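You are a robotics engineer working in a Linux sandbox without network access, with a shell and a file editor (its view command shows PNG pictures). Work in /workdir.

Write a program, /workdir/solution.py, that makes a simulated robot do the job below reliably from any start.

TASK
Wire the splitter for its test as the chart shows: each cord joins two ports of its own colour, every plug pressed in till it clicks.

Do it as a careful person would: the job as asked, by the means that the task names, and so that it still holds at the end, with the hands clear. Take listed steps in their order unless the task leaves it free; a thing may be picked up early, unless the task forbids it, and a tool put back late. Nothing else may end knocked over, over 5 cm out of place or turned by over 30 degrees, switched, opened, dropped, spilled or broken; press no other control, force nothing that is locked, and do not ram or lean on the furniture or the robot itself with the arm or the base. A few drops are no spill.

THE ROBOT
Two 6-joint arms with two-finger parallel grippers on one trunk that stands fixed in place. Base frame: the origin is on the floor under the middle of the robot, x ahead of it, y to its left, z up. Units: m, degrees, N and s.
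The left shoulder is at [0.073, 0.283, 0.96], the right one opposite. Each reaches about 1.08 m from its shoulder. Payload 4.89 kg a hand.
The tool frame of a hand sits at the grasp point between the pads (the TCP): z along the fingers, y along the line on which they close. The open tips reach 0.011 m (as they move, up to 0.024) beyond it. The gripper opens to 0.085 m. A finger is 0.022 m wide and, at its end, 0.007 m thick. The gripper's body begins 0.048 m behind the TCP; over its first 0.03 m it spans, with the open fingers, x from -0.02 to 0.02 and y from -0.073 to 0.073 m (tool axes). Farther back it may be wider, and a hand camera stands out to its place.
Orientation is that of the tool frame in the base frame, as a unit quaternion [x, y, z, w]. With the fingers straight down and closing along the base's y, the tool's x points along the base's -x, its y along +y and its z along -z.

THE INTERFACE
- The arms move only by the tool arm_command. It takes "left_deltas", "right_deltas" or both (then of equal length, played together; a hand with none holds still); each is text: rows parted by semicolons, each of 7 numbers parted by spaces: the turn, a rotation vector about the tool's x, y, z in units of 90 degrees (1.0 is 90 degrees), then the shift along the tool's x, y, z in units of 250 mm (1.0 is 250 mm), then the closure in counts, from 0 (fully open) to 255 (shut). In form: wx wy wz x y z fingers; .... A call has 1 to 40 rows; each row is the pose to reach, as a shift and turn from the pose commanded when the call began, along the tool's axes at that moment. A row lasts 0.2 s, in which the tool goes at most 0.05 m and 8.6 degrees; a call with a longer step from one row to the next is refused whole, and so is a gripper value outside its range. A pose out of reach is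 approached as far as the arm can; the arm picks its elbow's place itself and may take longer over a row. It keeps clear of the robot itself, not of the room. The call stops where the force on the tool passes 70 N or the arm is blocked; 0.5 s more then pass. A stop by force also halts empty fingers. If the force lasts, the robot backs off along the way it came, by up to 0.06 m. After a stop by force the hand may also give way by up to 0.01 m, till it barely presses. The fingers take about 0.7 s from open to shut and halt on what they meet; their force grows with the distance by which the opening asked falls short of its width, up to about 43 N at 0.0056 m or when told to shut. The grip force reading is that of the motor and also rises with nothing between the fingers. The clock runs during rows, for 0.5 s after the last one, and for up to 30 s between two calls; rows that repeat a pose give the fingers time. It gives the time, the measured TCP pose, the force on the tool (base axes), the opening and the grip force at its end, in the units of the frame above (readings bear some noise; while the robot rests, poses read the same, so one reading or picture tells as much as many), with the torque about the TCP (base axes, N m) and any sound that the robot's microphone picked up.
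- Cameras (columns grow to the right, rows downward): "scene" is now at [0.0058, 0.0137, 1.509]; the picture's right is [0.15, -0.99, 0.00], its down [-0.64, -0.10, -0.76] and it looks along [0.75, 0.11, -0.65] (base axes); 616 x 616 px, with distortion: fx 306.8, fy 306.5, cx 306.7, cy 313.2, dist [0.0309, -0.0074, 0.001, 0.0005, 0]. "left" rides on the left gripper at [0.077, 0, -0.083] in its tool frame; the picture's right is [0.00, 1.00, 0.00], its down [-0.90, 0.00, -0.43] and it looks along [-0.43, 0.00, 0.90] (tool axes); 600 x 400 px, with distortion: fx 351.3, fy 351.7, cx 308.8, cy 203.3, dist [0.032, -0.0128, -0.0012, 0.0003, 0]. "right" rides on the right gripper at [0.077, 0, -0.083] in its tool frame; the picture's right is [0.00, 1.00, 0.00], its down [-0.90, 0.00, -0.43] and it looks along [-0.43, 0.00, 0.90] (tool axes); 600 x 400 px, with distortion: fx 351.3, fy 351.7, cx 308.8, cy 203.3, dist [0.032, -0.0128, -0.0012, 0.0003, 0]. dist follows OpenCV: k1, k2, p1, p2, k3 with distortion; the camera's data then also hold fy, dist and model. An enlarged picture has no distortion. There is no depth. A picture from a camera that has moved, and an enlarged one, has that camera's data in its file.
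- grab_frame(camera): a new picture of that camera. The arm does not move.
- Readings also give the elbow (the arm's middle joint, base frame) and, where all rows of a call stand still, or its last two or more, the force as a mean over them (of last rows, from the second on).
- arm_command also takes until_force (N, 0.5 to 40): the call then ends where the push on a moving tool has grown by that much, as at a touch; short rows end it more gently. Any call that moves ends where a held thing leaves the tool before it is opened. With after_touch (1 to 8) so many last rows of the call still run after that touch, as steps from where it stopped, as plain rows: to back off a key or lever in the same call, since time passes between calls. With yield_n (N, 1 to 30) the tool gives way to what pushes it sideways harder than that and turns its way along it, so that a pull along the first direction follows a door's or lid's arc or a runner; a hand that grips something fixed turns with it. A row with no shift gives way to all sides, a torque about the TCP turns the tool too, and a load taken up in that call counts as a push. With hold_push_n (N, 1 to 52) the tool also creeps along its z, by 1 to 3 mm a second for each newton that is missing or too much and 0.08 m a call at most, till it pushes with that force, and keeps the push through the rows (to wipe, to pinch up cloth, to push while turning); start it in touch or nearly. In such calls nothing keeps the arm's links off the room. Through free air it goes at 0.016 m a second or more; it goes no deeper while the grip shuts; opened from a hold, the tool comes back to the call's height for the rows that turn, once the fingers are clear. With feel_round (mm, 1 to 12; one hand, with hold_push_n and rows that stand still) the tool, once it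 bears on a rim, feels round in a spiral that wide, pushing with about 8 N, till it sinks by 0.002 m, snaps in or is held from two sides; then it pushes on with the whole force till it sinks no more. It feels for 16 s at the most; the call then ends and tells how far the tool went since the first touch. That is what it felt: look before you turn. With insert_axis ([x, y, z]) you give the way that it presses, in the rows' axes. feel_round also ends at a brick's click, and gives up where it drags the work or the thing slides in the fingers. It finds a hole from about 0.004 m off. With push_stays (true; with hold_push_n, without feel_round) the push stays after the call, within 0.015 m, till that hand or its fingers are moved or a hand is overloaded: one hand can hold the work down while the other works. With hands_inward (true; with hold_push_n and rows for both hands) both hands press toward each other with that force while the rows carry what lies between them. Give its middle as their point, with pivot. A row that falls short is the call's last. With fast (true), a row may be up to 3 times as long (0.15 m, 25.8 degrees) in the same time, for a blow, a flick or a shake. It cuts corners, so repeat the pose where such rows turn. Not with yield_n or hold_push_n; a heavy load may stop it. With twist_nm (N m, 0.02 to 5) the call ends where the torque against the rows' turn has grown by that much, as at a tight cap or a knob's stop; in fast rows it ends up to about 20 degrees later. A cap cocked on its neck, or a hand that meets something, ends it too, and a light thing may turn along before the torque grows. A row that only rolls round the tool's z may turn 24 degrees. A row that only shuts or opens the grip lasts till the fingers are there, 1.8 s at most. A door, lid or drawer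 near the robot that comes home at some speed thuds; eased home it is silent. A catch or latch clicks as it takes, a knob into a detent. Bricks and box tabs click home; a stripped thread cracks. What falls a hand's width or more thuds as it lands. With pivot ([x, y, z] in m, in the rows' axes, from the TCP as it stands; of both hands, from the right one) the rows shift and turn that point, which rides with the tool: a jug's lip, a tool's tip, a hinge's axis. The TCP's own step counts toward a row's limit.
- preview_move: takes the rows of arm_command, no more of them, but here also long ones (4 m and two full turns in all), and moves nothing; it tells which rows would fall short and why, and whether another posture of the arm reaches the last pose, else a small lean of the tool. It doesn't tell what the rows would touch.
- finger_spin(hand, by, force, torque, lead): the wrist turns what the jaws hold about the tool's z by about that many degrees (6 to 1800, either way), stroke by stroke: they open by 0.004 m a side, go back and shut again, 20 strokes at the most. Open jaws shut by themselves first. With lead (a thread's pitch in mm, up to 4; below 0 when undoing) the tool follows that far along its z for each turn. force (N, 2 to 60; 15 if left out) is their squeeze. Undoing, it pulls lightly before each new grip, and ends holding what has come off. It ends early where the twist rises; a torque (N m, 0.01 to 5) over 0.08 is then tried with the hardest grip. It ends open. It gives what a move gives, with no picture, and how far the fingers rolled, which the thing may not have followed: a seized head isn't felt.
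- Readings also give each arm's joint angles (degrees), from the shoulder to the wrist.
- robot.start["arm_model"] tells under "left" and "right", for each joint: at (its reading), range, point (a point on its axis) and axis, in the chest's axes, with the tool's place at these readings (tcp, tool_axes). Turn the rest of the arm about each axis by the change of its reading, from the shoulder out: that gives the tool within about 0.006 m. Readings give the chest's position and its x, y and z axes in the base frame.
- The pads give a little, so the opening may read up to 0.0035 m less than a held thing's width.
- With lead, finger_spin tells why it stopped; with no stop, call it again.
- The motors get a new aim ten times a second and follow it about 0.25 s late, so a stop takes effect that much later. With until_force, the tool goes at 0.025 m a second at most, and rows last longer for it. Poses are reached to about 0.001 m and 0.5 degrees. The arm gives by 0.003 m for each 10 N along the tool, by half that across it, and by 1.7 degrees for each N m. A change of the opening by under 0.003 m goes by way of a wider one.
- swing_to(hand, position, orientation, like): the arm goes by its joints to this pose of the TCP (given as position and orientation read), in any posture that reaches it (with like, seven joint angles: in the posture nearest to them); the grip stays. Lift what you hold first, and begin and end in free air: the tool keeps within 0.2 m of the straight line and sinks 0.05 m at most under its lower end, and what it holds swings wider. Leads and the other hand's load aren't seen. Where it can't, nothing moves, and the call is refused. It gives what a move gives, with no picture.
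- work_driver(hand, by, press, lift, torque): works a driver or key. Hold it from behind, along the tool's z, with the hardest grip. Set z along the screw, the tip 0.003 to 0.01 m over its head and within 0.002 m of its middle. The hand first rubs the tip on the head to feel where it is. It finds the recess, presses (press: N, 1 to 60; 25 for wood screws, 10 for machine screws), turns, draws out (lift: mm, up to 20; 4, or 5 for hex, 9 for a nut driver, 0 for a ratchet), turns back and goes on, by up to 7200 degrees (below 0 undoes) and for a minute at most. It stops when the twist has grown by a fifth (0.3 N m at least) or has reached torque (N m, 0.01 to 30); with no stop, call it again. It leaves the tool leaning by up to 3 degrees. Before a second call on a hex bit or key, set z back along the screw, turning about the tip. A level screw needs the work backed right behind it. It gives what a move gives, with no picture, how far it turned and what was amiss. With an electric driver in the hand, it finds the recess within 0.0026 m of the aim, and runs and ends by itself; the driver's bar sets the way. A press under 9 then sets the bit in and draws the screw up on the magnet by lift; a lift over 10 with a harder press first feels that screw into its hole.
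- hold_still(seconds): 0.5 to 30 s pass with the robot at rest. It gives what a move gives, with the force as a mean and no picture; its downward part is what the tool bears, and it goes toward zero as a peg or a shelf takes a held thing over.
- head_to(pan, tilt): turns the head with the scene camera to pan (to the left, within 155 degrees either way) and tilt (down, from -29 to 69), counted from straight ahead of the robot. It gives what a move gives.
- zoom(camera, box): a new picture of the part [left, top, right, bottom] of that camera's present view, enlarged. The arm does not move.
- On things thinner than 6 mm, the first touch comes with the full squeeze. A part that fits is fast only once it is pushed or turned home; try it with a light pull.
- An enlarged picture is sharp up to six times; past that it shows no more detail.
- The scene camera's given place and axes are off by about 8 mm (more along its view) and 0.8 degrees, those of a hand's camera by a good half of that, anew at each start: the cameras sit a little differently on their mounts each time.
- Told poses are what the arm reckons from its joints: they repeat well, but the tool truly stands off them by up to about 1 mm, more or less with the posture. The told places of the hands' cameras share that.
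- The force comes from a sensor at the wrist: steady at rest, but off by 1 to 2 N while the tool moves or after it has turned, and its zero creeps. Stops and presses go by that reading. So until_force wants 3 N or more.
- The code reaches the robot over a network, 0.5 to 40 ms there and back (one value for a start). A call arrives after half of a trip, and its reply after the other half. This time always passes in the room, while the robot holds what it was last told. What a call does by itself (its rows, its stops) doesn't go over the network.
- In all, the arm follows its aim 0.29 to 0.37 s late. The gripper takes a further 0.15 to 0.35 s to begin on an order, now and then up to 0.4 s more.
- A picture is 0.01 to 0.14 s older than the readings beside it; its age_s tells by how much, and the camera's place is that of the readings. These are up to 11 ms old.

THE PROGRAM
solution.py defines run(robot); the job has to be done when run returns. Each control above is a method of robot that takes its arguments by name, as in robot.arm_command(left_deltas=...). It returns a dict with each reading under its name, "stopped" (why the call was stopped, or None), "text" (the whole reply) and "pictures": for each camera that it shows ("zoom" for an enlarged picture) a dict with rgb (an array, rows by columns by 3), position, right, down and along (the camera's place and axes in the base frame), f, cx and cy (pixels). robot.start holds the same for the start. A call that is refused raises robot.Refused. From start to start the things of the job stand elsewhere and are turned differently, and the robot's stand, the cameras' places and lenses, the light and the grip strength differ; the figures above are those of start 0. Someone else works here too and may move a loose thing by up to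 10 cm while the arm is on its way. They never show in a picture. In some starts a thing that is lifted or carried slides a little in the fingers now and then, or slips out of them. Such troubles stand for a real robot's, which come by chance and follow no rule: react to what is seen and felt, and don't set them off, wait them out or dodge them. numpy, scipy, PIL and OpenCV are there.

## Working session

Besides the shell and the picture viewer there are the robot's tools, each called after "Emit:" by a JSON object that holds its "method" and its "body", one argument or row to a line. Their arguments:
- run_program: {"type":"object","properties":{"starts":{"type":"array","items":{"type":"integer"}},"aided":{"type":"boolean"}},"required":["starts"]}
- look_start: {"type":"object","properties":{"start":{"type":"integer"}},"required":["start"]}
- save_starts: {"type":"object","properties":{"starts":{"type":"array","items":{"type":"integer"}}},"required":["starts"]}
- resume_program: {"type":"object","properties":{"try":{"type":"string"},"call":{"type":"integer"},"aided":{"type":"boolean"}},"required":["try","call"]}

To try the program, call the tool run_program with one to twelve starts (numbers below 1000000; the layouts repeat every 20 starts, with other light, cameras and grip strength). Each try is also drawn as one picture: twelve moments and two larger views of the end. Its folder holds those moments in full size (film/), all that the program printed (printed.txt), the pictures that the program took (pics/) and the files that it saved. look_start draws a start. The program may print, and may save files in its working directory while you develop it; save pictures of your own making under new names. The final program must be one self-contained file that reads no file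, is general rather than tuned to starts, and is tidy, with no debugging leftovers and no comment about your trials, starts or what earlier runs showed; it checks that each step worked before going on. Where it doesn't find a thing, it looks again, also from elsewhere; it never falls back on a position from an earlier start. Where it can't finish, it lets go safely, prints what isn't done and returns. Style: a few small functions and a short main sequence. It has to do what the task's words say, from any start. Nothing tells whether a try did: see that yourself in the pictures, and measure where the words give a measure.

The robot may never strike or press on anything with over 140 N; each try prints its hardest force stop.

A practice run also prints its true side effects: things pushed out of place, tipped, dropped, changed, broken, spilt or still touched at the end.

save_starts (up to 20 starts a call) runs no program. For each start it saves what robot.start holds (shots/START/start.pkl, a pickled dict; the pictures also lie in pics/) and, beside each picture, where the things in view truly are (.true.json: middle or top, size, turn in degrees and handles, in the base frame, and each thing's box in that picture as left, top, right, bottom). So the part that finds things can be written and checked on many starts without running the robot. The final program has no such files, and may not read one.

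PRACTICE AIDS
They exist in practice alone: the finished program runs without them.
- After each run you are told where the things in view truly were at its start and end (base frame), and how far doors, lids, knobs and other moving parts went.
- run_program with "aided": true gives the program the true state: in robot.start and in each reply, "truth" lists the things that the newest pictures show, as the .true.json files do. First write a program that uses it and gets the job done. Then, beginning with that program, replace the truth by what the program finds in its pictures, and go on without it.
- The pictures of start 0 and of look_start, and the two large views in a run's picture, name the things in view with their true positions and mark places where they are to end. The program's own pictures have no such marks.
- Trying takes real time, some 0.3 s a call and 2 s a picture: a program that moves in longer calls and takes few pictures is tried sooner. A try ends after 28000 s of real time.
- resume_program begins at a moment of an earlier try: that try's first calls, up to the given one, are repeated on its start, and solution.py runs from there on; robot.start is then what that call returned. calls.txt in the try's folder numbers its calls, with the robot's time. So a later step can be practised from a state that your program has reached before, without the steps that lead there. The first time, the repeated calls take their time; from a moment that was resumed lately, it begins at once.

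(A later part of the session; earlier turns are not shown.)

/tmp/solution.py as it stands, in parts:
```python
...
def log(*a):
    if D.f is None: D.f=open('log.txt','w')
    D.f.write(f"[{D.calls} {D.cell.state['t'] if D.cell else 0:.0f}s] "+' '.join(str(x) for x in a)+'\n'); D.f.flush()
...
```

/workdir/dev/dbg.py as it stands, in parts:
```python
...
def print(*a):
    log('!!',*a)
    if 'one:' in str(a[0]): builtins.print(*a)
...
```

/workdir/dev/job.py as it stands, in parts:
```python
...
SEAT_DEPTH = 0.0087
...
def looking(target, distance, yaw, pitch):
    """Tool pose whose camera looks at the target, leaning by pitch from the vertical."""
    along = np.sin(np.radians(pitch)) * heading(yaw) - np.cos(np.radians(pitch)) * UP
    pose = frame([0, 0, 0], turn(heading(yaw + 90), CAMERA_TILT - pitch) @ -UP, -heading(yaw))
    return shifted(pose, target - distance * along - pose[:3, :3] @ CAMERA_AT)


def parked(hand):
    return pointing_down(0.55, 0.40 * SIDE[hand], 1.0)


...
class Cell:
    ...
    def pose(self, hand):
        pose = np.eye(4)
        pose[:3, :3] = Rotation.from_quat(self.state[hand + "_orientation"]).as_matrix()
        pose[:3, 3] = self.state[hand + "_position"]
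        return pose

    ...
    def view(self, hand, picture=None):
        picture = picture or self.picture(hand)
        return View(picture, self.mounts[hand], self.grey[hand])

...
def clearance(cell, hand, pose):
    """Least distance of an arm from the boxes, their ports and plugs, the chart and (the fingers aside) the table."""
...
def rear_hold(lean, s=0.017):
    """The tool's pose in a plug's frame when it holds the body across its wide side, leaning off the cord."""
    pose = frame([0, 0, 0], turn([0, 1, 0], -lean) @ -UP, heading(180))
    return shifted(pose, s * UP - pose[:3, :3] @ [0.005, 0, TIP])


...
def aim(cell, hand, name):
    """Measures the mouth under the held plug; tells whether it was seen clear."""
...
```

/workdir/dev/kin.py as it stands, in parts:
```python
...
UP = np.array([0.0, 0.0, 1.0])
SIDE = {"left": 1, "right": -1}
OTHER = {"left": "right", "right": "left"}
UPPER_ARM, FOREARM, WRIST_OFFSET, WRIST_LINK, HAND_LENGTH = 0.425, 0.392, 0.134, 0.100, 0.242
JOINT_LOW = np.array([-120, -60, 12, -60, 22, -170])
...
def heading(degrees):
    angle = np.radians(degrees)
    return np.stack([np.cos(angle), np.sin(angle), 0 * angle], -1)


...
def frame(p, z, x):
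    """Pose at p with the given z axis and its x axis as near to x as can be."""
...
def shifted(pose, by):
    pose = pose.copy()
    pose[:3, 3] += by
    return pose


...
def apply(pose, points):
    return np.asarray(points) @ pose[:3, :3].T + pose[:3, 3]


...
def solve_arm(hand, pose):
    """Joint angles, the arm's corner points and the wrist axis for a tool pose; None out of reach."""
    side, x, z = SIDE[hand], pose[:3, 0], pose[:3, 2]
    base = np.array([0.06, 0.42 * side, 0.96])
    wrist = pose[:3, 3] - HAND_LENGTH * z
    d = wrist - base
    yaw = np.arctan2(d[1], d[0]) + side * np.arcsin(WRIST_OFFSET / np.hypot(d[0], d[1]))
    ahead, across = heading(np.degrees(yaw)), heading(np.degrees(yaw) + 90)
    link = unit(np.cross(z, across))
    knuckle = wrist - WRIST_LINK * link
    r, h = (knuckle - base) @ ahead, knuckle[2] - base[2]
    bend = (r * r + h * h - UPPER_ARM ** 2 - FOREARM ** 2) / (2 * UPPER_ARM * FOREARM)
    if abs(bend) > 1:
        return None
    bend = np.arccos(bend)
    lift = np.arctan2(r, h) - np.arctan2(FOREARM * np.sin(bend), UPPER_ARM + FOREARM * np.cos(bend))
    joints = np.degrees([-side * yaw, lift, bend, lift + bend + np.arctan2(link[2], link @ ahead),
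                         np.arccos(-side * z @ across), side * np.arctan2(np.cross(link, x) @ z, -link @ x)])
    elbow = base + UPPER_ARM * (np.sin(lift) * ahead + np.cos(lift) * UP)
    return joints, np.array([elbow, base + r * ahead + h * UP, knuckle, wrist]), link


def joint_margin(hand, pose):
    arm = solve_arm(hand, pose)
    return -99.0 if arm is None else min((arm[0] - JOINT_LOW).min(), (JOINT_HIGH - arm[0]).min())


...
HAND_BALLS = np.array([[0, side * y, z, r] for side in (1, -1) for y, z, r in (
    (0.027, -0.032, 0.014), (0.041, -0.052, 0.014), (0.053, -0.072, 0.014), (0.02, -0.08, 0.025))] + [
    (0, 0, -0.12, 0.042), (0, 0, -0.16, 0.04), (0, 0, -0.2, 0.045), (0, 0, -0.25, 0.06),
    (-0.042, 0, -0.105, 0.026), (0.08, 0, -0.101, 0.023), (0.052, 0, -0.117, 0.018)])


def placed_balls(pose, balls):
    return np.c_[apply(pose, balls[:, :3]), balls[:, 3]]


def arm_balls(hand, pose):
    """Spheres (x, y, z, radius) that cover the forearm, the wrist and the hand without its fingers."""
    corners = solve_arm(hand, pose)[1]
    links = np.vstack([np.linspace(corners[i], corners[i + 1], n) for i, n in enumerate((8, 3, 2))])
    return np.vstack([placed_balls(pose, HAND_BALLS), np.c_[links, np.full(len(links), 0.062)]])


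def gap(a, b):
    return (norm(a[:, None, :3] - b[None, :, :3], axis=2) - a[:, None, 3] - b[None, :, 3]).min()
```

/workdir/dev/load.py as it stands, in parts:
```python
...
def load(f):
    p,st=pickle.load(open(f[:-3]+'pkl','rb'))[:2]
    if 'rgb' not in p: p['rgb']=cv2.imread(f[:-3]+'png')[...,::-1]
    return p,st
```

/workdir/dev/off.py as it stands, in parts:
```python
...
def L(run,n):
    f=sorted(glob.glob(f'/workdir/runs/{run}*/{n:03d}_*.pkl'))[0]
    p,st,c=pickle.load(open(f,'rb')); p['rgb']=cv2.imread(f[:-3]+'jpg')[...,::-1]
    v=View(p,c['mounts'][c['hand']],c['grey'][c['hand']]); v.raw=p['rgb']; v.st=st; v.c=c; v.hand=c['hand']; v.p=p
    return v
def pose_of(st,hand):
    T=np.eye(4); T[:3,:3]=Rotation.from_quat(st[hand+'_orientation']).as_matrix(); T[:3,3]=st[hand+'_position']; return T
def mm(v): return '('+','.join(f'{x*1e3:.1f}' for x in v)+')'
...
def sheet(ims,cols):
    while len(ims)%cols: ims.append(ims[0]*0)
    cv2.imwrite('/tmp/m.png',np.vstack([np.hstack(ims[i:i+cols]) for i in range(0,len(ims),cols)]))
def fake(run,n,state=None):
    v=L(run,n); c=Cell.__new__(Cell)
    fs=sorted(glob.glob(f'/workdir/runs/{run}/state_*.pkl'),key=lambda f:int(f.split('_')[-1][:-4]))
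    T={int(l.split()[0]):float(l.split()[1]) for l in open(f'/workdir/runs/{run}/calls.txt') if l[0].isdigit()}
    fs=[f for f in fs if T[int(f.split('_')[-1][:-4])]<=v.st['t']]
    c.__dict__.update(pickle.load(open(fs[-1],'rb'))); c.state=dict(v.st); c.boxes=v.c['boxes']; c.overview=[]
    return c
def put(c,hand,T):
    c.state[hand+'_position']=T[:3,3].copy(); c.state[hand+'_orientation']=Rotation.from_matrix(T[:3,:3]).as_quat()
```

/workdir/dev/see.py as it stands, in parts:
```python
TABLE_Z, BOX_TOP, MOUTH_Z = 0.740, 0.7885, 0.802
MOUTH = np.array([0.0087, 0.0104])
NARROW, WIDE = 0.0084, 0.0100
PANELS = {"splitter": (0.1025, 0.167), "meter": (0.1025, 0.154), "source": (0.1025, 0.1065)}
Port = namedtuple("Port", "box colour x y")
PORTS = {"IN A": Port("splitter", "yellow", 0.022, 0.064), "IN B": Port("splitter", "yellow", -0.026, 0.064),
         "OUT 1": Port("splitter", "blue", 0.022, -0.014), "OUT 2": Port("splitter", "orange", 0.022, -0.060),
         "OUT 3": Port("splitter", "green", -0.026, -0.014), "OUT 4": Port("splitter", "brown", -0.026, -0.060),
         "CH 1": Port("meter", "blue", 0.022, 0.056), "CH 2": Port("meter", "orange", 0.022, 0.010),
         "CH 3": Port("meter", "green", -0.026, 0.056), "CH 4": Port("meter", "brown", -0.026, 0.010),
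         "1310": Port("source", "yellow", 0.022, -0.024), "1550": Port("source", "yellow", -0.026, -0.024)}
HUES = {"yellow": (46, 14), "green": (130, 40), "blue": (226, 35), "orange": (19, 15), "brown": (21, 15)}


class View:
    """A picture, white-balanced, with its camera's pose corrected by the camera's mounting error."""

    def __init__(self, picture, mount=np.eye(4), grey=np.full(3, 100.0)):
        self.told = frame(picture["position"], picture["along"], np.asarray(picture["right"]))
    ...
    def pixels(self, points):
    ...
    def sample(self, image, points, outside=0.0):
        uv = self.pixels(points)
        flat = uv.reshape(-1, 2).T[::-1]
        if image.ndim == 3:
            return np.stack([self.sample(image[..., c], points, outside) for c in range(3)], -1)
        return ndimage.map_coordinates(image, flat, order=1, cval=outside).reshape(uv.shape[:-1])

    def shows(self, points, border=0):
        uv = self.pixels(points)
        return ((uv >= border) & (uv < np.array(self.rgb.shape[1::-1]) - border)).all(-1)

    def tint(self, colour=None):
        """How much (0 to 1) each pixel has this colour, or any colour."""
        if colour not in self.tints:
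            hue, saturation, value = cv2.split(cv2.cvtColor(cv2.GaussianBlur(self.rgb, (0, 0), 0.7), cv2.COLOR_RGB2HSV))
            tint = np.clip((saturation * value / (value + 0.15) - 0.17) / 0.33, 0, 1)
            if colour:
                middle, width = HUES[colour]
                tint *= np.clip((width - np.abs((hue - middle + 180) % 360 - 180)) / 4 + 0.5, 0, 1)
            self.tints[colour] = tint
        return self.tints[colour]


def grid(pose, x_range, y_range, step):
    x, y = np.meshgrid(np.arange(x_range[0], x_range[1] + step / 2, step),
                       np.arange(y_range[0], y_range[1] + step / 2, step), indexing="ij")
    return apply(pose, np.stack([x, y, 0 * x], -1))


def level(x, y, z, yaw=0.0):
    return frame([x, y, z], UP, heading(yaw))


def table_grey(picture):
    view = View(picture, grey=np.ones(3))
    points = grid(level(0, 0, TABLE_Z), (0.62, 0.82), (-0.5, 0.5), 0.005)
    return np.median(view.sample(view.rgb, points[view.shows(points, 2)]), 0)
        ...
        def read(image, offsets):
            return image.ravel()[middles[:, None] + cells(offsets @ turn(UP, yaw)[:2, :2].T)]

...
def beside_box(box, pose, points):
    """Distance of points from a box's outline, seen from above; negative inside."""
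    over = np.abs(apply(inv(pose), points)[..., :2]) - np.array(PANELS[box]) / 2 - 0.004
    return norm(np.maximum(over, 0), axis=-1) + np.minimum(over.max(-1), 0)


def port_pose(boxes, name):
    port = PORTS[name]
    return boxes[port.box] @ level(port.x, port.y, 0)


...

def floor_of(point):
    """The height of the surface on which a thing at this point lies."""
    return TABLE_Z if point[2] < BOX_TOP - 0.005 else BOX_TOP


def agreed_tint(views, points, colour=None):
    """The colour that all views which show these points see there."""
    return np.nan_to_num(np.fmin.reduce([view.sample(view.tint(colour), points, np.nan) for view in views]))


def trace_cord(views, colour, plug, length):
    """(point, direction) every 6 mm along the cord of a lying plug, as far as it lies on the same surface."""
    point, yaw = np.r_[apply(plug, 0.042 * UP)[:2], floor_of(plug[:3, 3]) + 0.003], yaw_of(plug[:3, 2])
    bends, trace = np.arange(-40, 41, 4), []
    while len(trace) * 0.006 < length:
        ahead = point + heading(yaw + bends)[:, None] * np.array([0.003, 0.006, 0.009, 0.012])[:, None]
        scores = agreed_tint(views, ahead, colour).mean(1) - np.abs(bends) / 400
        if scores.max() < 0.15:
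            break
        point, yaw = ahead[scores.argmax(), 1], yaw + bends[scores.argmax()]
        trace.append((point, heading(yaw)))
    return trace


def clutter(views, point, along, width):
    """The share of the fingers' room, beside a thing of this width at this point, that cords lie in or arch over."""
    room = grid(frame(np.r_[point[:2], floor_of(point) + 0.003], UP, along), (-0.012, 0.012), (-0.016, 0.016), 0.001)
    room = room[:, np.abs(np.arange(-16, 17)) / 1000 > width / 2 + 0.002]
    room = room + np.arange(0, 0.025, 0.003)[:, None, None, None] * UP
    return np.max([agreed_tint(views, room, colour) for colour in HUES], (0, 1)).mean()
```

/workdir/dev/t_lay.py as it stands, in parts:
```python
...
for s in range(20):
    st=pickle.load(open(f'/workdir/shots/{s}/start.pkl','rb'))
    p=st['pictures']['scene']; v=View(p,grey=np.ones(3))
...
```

```bash
cd /workdir && cp dev/job.py dev/job_v3.py && cp dev/see.py dev/see_v3.py && cp dev/kin.py dev/kin_v3.py
python3 - <<'E'
s=open('/workdir/dev/see.py').read()
i=s.index('def floor_of(point):')
s=s[:i]+'''def floor_of(point):
    """The height of the surface over which a thing at this point lies."""
    return TABLE_Z if point[2] < BOX_TOP else BOX_TOP


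def box_distance(boxes, points):
    return np.min([beside_box(box, pose, points) for box, pose in boxes.items()], 0)


def behind_box(boxes, eye, points):
    """Whether a box hides these points from the eye."""
    depth = BOX_TOP - points[..., 2:]
    crossing = points + (eye - points) * depth / (eye[2] - points[..., 2:])
    return (depth[..., 0] > 0) & (box_distance(boxes, crossing) < -0.002)


def presence(views, boxes, colour, points):
    """How surely (0 to 1) a cord or plug of this colour is at the points, by the views that can tell."""
    votes = np.array([np.where(view.shows(points) & ~behind_box(boxes, view.eye, points),
                               view.sample(view.strands(colour), points), np.nan) for view in views])
    return np.nansum(votes, 0) / (np.isfinite(votes).sum(0) + 0.2)


def fixture(boxes, colour, points):
    """Whether points are in the table or a box, or on a port or a box's rim of a like colour."""
    height = points[..., 2]
    fixed = (height < TABLE_Z) | (height < BOX_TOP) & (box_distance(boxes, points) < 0)
    for box in (box for box, tint in BODIES.items() if alike(tint, colour)):
        fixed |= (np.abs(beside_box(box, boxes[box], points) + 0.002) < 0.006) & (height < BOX_TOP + 0.005)
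    for name in (name for name, port in PORTS.items() if alike(port.colour, colour)):
        fixed |= norm(points - port_pose(boxes, name)[:3, 3] + 0.009 * UP, axis=-1) < 0.015
    return fixed


def trace_cord(views, boxes, colour, plug, length):
    """Points along a plug's cord, from its boot on, for as far as the views show it (a beam search in space)."""
    bends = np.array([[0, 0]] + [size * heading(a)[:2] for size, count in ((0.17, 6), (0.35, 12), (0.6, 14))
                                 for a in np.arange(count) * 360 / count])
    paths, scores = apply(plug, np.outer([BOOT - STEP, BOOT], UP))[None], np.zeros(1)
    best = (0, paths[0])
    for _ in range(int(length / STEP)):
        ahead = (paths[:, -1] - paths[:, -2]) / STEP
        aside = np.cross(ahead, np.eye(3)[np.abs(ahead).argmin(1)])
        aside /= norm(aside, axis=1, keepdims=True)
        ways = ahead[:, None] + bends @ np.stack([aside, np.cross(ahead, aside)], 1)
        points = paths[:, -1:] + STEP * ways / norm(ways, axis=2, keepdims=True)
        gain = presence(views, boxes, colour, points) * ~fixture(boxes, colour, points) - 0.45
        totals, points = (scores[:, None] + gain - 0.8 * (bends ** 2).sum(1)).ravel(), points.reshape(-1, 3)
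        order = np.argsort(-totals)
        order = order[np.sort(np.unique(np.round(points[order] / 0.002), axis=0, return_index=True)[1])][:120]
        paths = np.concatenate([paths[order // len(bends)], points[order, None]], 1)
        scores = totals[order] - (norm(paths[:, :-4] - paths[:, -1:], axis=2) < STEP).any(1)
        best = max(best, (scores.max(), paths[scores.argmax()]), key=lambda b: b[0])
        if scores.max() < best[0] - 5:
            break
    return best[1][1:]


def clutter(views, boxes, colour, point, along):
    """The share of the fingers' room, from this point up, that holds more than one cord or plug of this colour."""
    room = grid(frame(point, UP, along), (-0.012, 0.012), (-0.016, 0.016), 0.001)
    room = room + np.arange(0, 0.022, 0.003)[:, None, None, None] * UP
    taken = [(presence(views, boxes, other, room) > 0.72) & (np.abs(np.arange(-16, 17)) > 8 * alike(other, colour))
             for other in HUES if other != "brown"]
    return np.any(taken, (0, 1)).mean()
'''
s=s.replace('''NARROW, WIDE = 0.0084, 0.0100
''','''NARROW, WIDE, BOOT = 0.0084, 0.0100, 0.045
CORD_LENGTH, STEP = 0.42, 0.005
''')
s=s.replace('''"orange": (19, 15), "brown": (21, 15)}
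''','''"orange": (19, 15), "brown": (21, 15)}
BODIES = {"meter": "orange", "source": "blue"}


def alike(colour, other):
    return abs(HUES[colour][0] - HUES[other][0]) < 5
''')
s=s.replace('''        return self.tints[colour]

''','''        return self.tints[colour]

    def strands(self, colour):
        """The tint of thin things; NaN over broad faces of that colour and over the camera's own fingers."""
        if ("thin", colour) not in self.tints:
            tint = self.tint(colour)
            size = int(0.014 * self.focal[0] * -self.pose[2, 2] / (self.eye[2] - MOUTH_Z))
            broad = ndimage.grey_opening(tint, size) > 0.5
            row, column = np.indices(tint.shape)
            rays = np.dstack([(column - self.centre[0]) / self.focal[0], (row - self.centre[1]) / self.focal[1], 1 + 0 * row])
            x, y, z = np.moveaxis(rays @ self.aim.T, -1, 0)
            fingers = (y / z > 0.13) & (np.abs(x / z) < np.maximum(0.2, 1.2 * y / z - 0.1))
            self.tints["thin", colour] = np.where(broad | fingers, np.nan, tint)
        return self.tints["thin", colour]

''')
open('/workdir/dev/see.py','w').write(s)
E
python3 - <<'E'
exec(open('/workdir/dev/off.py').read())
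for n in (98,99,123):
    v=L('017_start2',n); T=pose_of(v.st,v.hand); print(n,v.focal,v.centre,(inv(T)@v.told).round(3)[:3].tolist(),v.rgb.shape)
E
```

```text
98 [351.3 351.7] [308.8 203.3] [[0.001, -0.903, -0.43, 0.076], [1.0, 0.002, -0.003, 0.0], [0.003, -0.43, 0.903, -0.083]] (400, 600, 3)
99 [1006.1 1006.1] [302.2 359.3] [[0.0, -0.903, -0.43, 0.076], [1.0, 0.0, -0.0, 0.001], [0.0, -0.43, 0.903, -0.083]] (396, 600, 3)
123 [1639.8 1639.8] [301.4 210.7] [[0.002, -0.903, -0.429, 0.077], [1.0, 0.002, 0.002, -0.0], [-0.001, -0.429, 0.903, -0.083]] (396, 600, 3)
```

```bash
cd /workdir && python3 - <<'E'
s=open('/workdir/dev/see.py').read()
a=s.index("            row, column = np.indices"); b=s.index('            self.tints["thin", colour] = np.where')
s=s[:a]+'''            y, x = (np.indices(tint.shape) - self.centre[::-1, None, None]) / self.focal[0]
            fingers = (y > 0.13) & (np.abs(x) < np.maximum(0.2, 1.2 * y - 0.1))
'''+s[b:]
open('/workdir/dev/see.py','w').write(s)
E
cat >> dev/off.py <<'E'
def show_trace(views,traces,cols=3,W=600):
    ims=[]
    for v in views:
        im=np.clip(v.raw[...,::-1]*1.2,0,255).astype(np.uint8).copy()
        for tr in traces:
            for k,p in enumerate(v.pixels(tr)): cv2.circle(im,tuple(int(q*4) for q in p),4 if k%10 else 10,(255,0,255),-1,cv2.LINE_AA,2)
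        ims.append(cv2.resize(im,(W,W*2//3),interpolation=cv2.INTER_AREA))
    sheet(ims,cols)
def seat(boxes,name): return shifted(port_pose(boxes,name),-SEAT_DEPTH*UP)
E
cat > dev/t_tr.py <<'E'
exec(open('/workdir/dev/off.py').read())
vs=[L('017_start2',n) for n in range(162,172)]
b=vs[0].c['boxes']; trs=[]
for name in ('CH 2','CH 1','1310'):
    t=time.time(); tr=trace_cord(vs,b,PORTS[name].colour,seat(b,name),0.44); print(name,len(tr)*STEP,mm(tr[-1]),time.time()-t); trs.append(tr)
    print(presence(vs,b,PORTS[name].colour,tr).round(1)[::2])
show_trace([vs[k] for k in (1,3,4,5,8,9)],trs)
E
python3 dev/t_tr.py
```

```text
CH 2 0.24 (782.5,-130.0,997.0) 2.449190378189087
[0.8 0.8 0.8 0.8 0.8 0.8 0.8 0.8 0.8 0.8 0.8 0.8 0.8 0.8 0.8 0.8 0.8 0.8 0.8 0.8 0.8 0.8 0.8 0.8]
CH 1 0.005 (928.6,-99.7,838.9) 0.5388338565826416
[0.]
1310 0.445 (710.4,216.5,936.8) 2.9452013969421387
[0.8 0.8 0.8 0.8 0.8 0.8 0.8 0.8 0.8 0.8 0.8 0.8 0.8 0.8 0.8 0.8 0.8 0.8 0.8 0.8 0.8 0.4 0.4 0.5 0.5 0.5 0.5 0.9 0.8 0.9 0.8 0.8 0.8 0.8 0.8 0.8 0.8 0.8 0.8 0.8 0.8 0.8 0.8 0.8 0.8]
```

View /tmp/m.png

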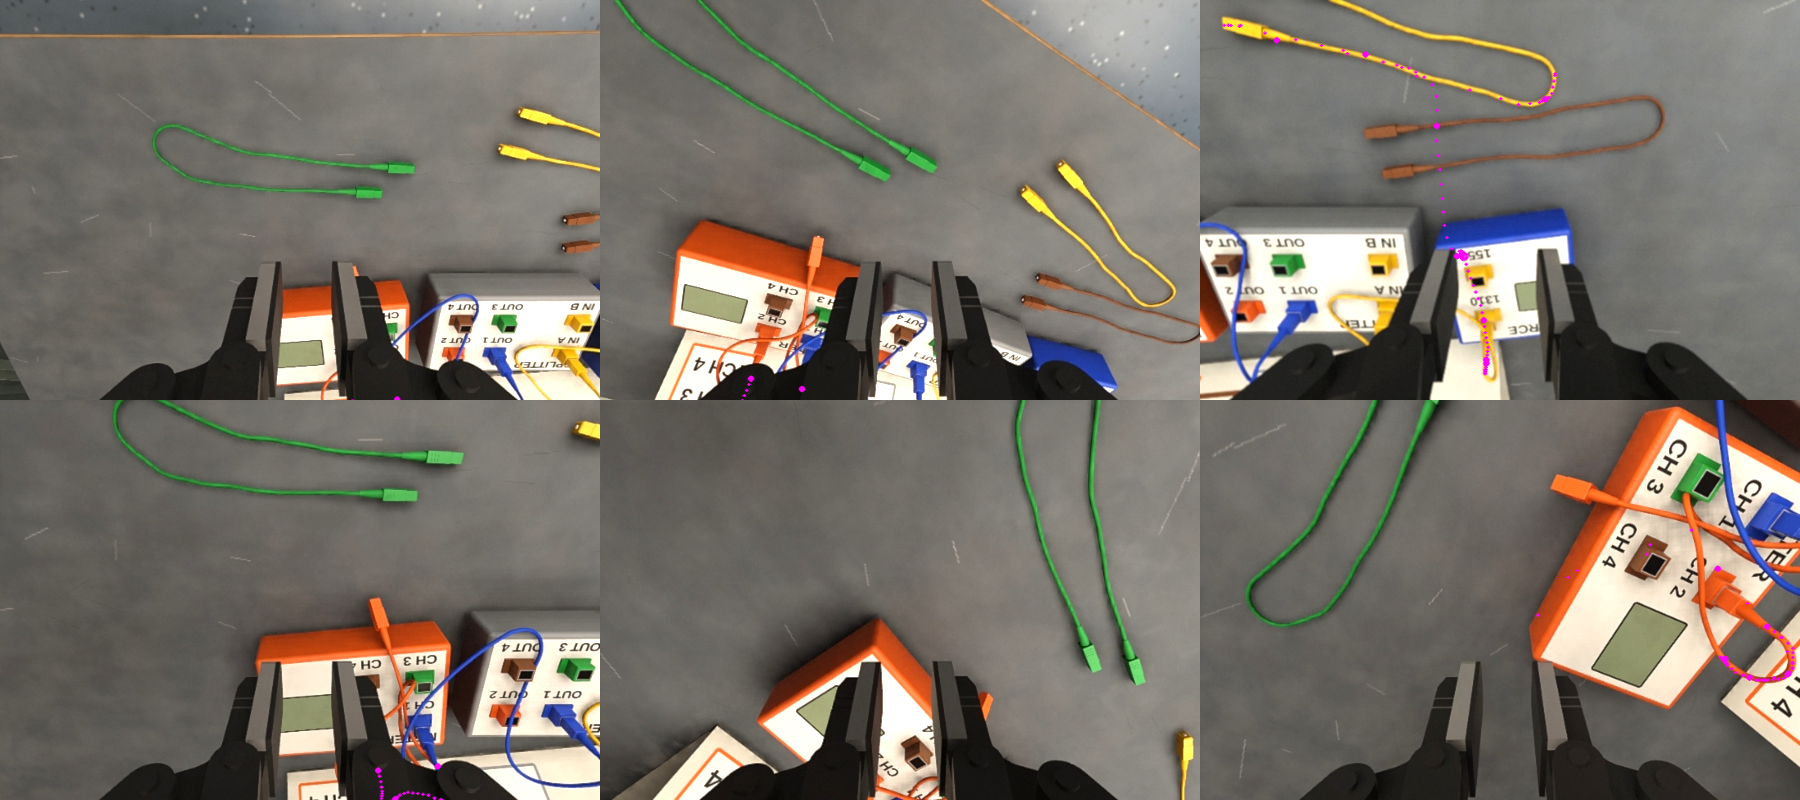

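```bash
cd /workdir && sed -i 's|return np.nansum(votes, 0) / (np.isfinite(votes).sum(0) + 0.2)|return np.nansum(votes, 0) / np.maximum(np.isfinite(votes).sum(0) + 0.2, 2.5)|' dev/see.py && python3 - <<'E'
s=open('/workdir/dev/kin.py').read()
s=s.replace("UPPER_ARM, FOREARM, WRIST_OFFSET, WRIST_LINK, HAND_LENGTH = 0.425, 0.392, 0.134, 0.100, 0.242","UPPER_ARM, FOREARM, WRIST_OFFSET, WRIST_LINK, HAND_LENGTH = 0.425, 0.392, 0.134, 0.100, 0.242")
s=s.replace('''    return joints, np.array([elbow, base + r * ahead + h * UP, knuckle, wrist]), link
''','''    inward = -side * WRIST_OFFSET * across
    return joints, np.array([base + inward, elbow + inward, elbow, base + r * ahead + h * UP, knuckle, wrist])
''')
s=s.replace('''"""Joint angles, the arm's corner points and the wrist axis for a tool pose; None out of reach."""''','''"""Joint angles and the arm's corner points for a tool pose; None out of reach."""''')
s=s.replace('''    """Spheres (x, y, z, radius) that cover the forearm, the wrist and the hand without its fingers."""
    corners = solve_arm(hand, pose)[1]
    links = np.vstack([np.linspace(corners[i], corners[i + 1], n) for i, n in enumerate((8, 3, 2))])
    return np.vstack([placed_balls(pose, HAND_BALLS), np.c_[links, np.full(len(links), 0.062)]])
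''','''    """Spheres (x, y, z, radius) that cover the arm and the hand without its fingers."""
    return np.vstack([placed_balls(pose, HAND_BALLS), np.c_[LINK_SHARES @ solve_arm(hand, pose)[1], LINK_RADII]])
''')
s=s.replace('''    (-0.042, 0, -0.105, 0.026), (0.08, 0, -0.101, 0.023), (0.052, 0, -0.117, 0.018)])
''','''    (-0.042, 0, -0.105, 0.026), (0.08, 0, -0.101, 0.023), (0.052, 0, -0.117, 0.018)])
LINK_SHARES = np.vstack([np.linspace(np.eye(6)[k], np.eye(6)[k + 1], count) for k, count in enumerate((5, 2, 8, 3, 2))])
LINK_RADII = np.repeat([0.085, 0.062], [7, 13])
''')
open('/workdir/dev/kin.py','w').write(s)
E
grep -n "solve_arm(.*)\[2\]" dev/job.py; cat > dev/t_sv.py <<'E'
exec(open('/workdir/dev/off.py').read())
rng=np.random.default_rng(0)
c=fake('017_start3',16); base=dict(c.boxes)
for h in SIDE: put(c,h,parked(h))
v0=L('017_start3',14); T0=inv(pose_of(v0.st,v0.hand))@v0.told
cases=[]
for name in ('1310','1550','CH 1','CH 2','CH 4'):
  for dy in (-.08,0.02):
    b={k:shifted(T,[0,dy,0]) for k,T in base.items()}; P=port_pose(b,name)[:3,3]; pts=[]
    while len(pts)<150:
        e=np.array([rng.uniform(.63,.84),P[1]+rng.uniform(-.3,.3),.742])
        if norm((e-P)[:2])>.36 or abs(e[1])>.35: continue
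        t=rng.uniform(0,1); p=P+t*(e-P)+np.r_[rng.normal(0,.015,2),0]; p[2]=max(.742,.885-.75*norm((p-P)[:2])+rng.normal(0,.01))
        if box_distance(b,p)<0: p[2]=max(p[2],.80)
        pts.append(p)
    cases.append((name,b,P,np.array(pts)))
def target(P,k): return [np.array([P[0],P[1],.86]),np.array([.83,P[1]*.8,.80]),np.array([.76,P[1]*.7,.76])][k]
opts=[(near,k,yaw,pitch,d) for near in (1,0) for k in range(3) for yaw in range(-90,91,30) for pitch in (15,30,45,60) for d in (.3,.38)]
M=np.zeros((len(opts),len(cases),150,3,3)); ok=np.zeros((len(opts),len(cases)))
for j,(name,b,P,pts) in enumerate(cases):
    c.boxes=b
    for i,(near,k,yaw,pitch,d) in enumerate(opts):
        hand='left' if (P[1]>0)==bool(near) else 'right'
        T=looking(target(P,k),d,yaw*SIDE[hand],pitch)
        if joint_margin(hand,T)<4 or gap(arm_balls(hand,T),arm_balls(OTHER[hand],parked(OTHER[hand])))<.02 or clearance(c,hand,T)<.05: continue
        ok[i,j]=1; C=T@T0; l=apply(inv(C),pts); x,y=l[:,0]/l[:,2],l[:,1]/l[:,2]
        vis=(abs(x)<.8)&(abs(y)<.55)&~((y>.13)&(abs(x)<np.maximum(.2,1.2*y-.1)))&~behind_box(b,C[:3,3],pts)
        r=pts-C[:3,3]; r/=norm(r,axis=1,keepdims=True)
        M[i,j]=vis[:,None,None]*(np.eye(3)-r[:,:,None]*r[:,None])
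S=np.zeros(M.shape[1:]); idx=np.nonzero(ok.sum(1)>=5)[0]; print(len(idx))
for n in range(8):
    sc=[np.log(np.linalg.eigvalsh(S+M[i])[...,0]+.15).mean() for i in idx]; i=idx[np.argmax(sc)]; S=S+M[i]; idx=idx[idx!=i]
    cnt=np.trace(S,axis1=2,axis2=3)/2; ev=np.linalg.eigvalsh(S)[...,0]
    print(opts[i],int(ok[i].sum()),'views p5/med',np.percentile(cnt,[5,50]).round(1),'eig',np.percentile(ev,[5,50]).round(2))
E
python3 dev/t_sv.py
```

```text
200
(1, 0, -60, 30, 0.3) 9 views p5/med [0. 1.] eig [-0.  0.]
(0, 0, -60, 60, 0.38) 10 views p5/med [1. 2.] eig [-0.    0.67]
(1, 2, -60, 60, 0.38) 10 views p5/med [1. 3.] eig [0.   1.23]
(0, 2, -90, 60, 0.38) 10 views p5/med [2. 3.] eig [0.78 1.35]
(1, 1, 0, 60, 0.38) 10 views p5/med [3. 4.] eig [0.96 1.72]
(1, 1, -90, 60, 0.38) 10 views p5/med [3. 5.] eig [1.34 2.24]
(1, 2, 90, 15, 0.38) 10 views p5/med [4. 6.] eig [1.51 2.57]
(0, 1, -90, 60, 0.38) 10 views p5/med [4. 7.] eig [1.61 3.06]
```

```bash
cd /workdir && cat >> dev/t_sv.py <<'E'
print('one target, same list for both hands')
S=np.zeros(M.shape[1:]); keys=sorted({o[2:] for o in opts})
def add(k): return sum(M[opts.index((near,1)+k)] for near in (0,1))
for n in range(5):
    k=max(keys,key=lambda k:np.log(np.linalg.eigvalsh(S+add(k))[...,0]+.15).mean()); S=S+add(k); keys.remove(k)
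    cnt=np.trace(S,axis1=2,axis2=3)/2; ev=np.linalg.eigvalsh(S)[...,0]
    print(k,[int(ok[opts.index((near,1)+k)].sum()) for near in (1,0)],'views p5/med',np.percentile(cnt,[5,50]).round(1),'eig',np.percentile(ev,[5,50]).round(2))
E
python3 dev/t_sv.py | tail -6
cat > dev/t_hi.py <<'E'
exec(open('/workdir/dev/off.py').read())
c=fake('017_start3',16)
for h in SIDE: put(c,h,parked(h))
for z in (1.12,1.19):
  for lean in (30,42):
    print('z',z,'lean',lean)
    for x in (.65,.72,.79):
        print(x,' '.join(f"{joint_margin('left',level(x,y,z)@rear_hold(lean)):4.0f}" for y in np.arange(-.35,.41,.05)))
print('lean_for over ports/layouts')
import json
for s in range(20):
    st=pickle.load(open(f'/workdir/shots/{s}/start.pkl','rb'))
E
python3 dev/t_hi.py
```

```text
one target, same list for both hands
(-60, 60, 0.38) [10, 10] views p5/med [0. 2.] eig [-0.    0.81]
(-90, 45, 0.38) [10, 10] views p5/med [1.  3.5] eig [0.   1.36]
(-30, 60, 0.38) [10, 10] views p5/med [1. 5.] eig [0.   2.28]
(-90, 60, 0.38) [10, 10] views p5/med [1. 7.] eig [0.   3.53]
(-90, 15, 0.3) [10, 0] views p5/med [2. 8.] eig [0.22 3.77]
z 1.12 lean 30
0.65  -99  -99   10   29   41   50   52   54   56   58   60   58   55   53   52   51
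0.72  -99  -99  -99    9   27   39   48   55   57   59   61   64   65   63   62   61
0.79  -99  -99  -99  -99   -3   21   33   42   49   54   59   63   66   67   65   63
z 1.12 lean 42
0.65  -99    9   29   39   41   43   45   47   50   53   52   48   45   43   42   41
0.72  -99  -99   11   29   42   45   47   49   52   55   58   58   55   53   51   51
0.79  -99  -99  -99    7   26   38   47   51   53   56   59   62   66   63   62   60
z 1.19 lean 30
0.65  -99  -99  -99   11   28   40   49   54   56   58   60   62   59   57   56   55
0.72  -99  -99  -99  -99    7   25   36   44   51   57   61   64   66   67   65   62
0.79  -99  -99  -99  -99  -99  -99   16   28   37   44   49   53   56   58   60   60
z 1.19 lean 42
0.65  -99  -99   13   31   41   43   45   47   50   53   57   57   54   52   51   50
0.72  -99  -99  -99   14   30   41   47   49   52   55   58   61   63   61   60   59
0.79  -99  -99  -99  -99    8   26   37   45   52   56   59   62   66   67   64   60
lean_for over ports/layouts
```

```bash
cd /workdir && cat >> dev/t_sv.py <<'E'
print('three targets, same list for both hands')
S=np.zeros(M.shape[1:]); keys=sorted({o[1:] for o in opts if o[4]==.38})
def add(k): return sum(M[opts.index((near,)+k)] for near in (0,1))
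for n in range(5):
    k=max(keys,key=lambda k:np.log(np.linalg.eigvalsh(S+add(k))[...,0]+.05).mean()); S=S+add(k); keys.remove(k)
    cnt=np.trace(S,axis1=2,axis2=3)/2; ev=np.linalg.eigvalsh(S)[...,0]
    print(k,[int(ok[opts.index((near,)+k)].sum()) for near in (1,0)],'views p2/med',np.percentile(cnt,[2,50]).round(1),'eig',np.percentile(ev,[2,50]).round(2))
E
python3 dev/t_sv.py | tail -6
```

```text
three targets, same list for both hands
(0, -60, 60, 0.38) [10, 10] views p2/med [1. 2.] eig [-0.    0.85]
(2, -90, 45, 0.38) [10, 10] views p2/med [1. 4.] eig [0.   1.49]
(1, -30, 60, 0.38) [10, 10] views p2/med [3. 5.] eig [0.49 2.06]
(1, -90, 60, 0.38) [10, 10] views p2/med [3. 7.] eig [0.75 3.  ]
(0, -30, 60, 0.38) [10, 10] views p2/med [5. 8.] eig [0.75 3.66]
```

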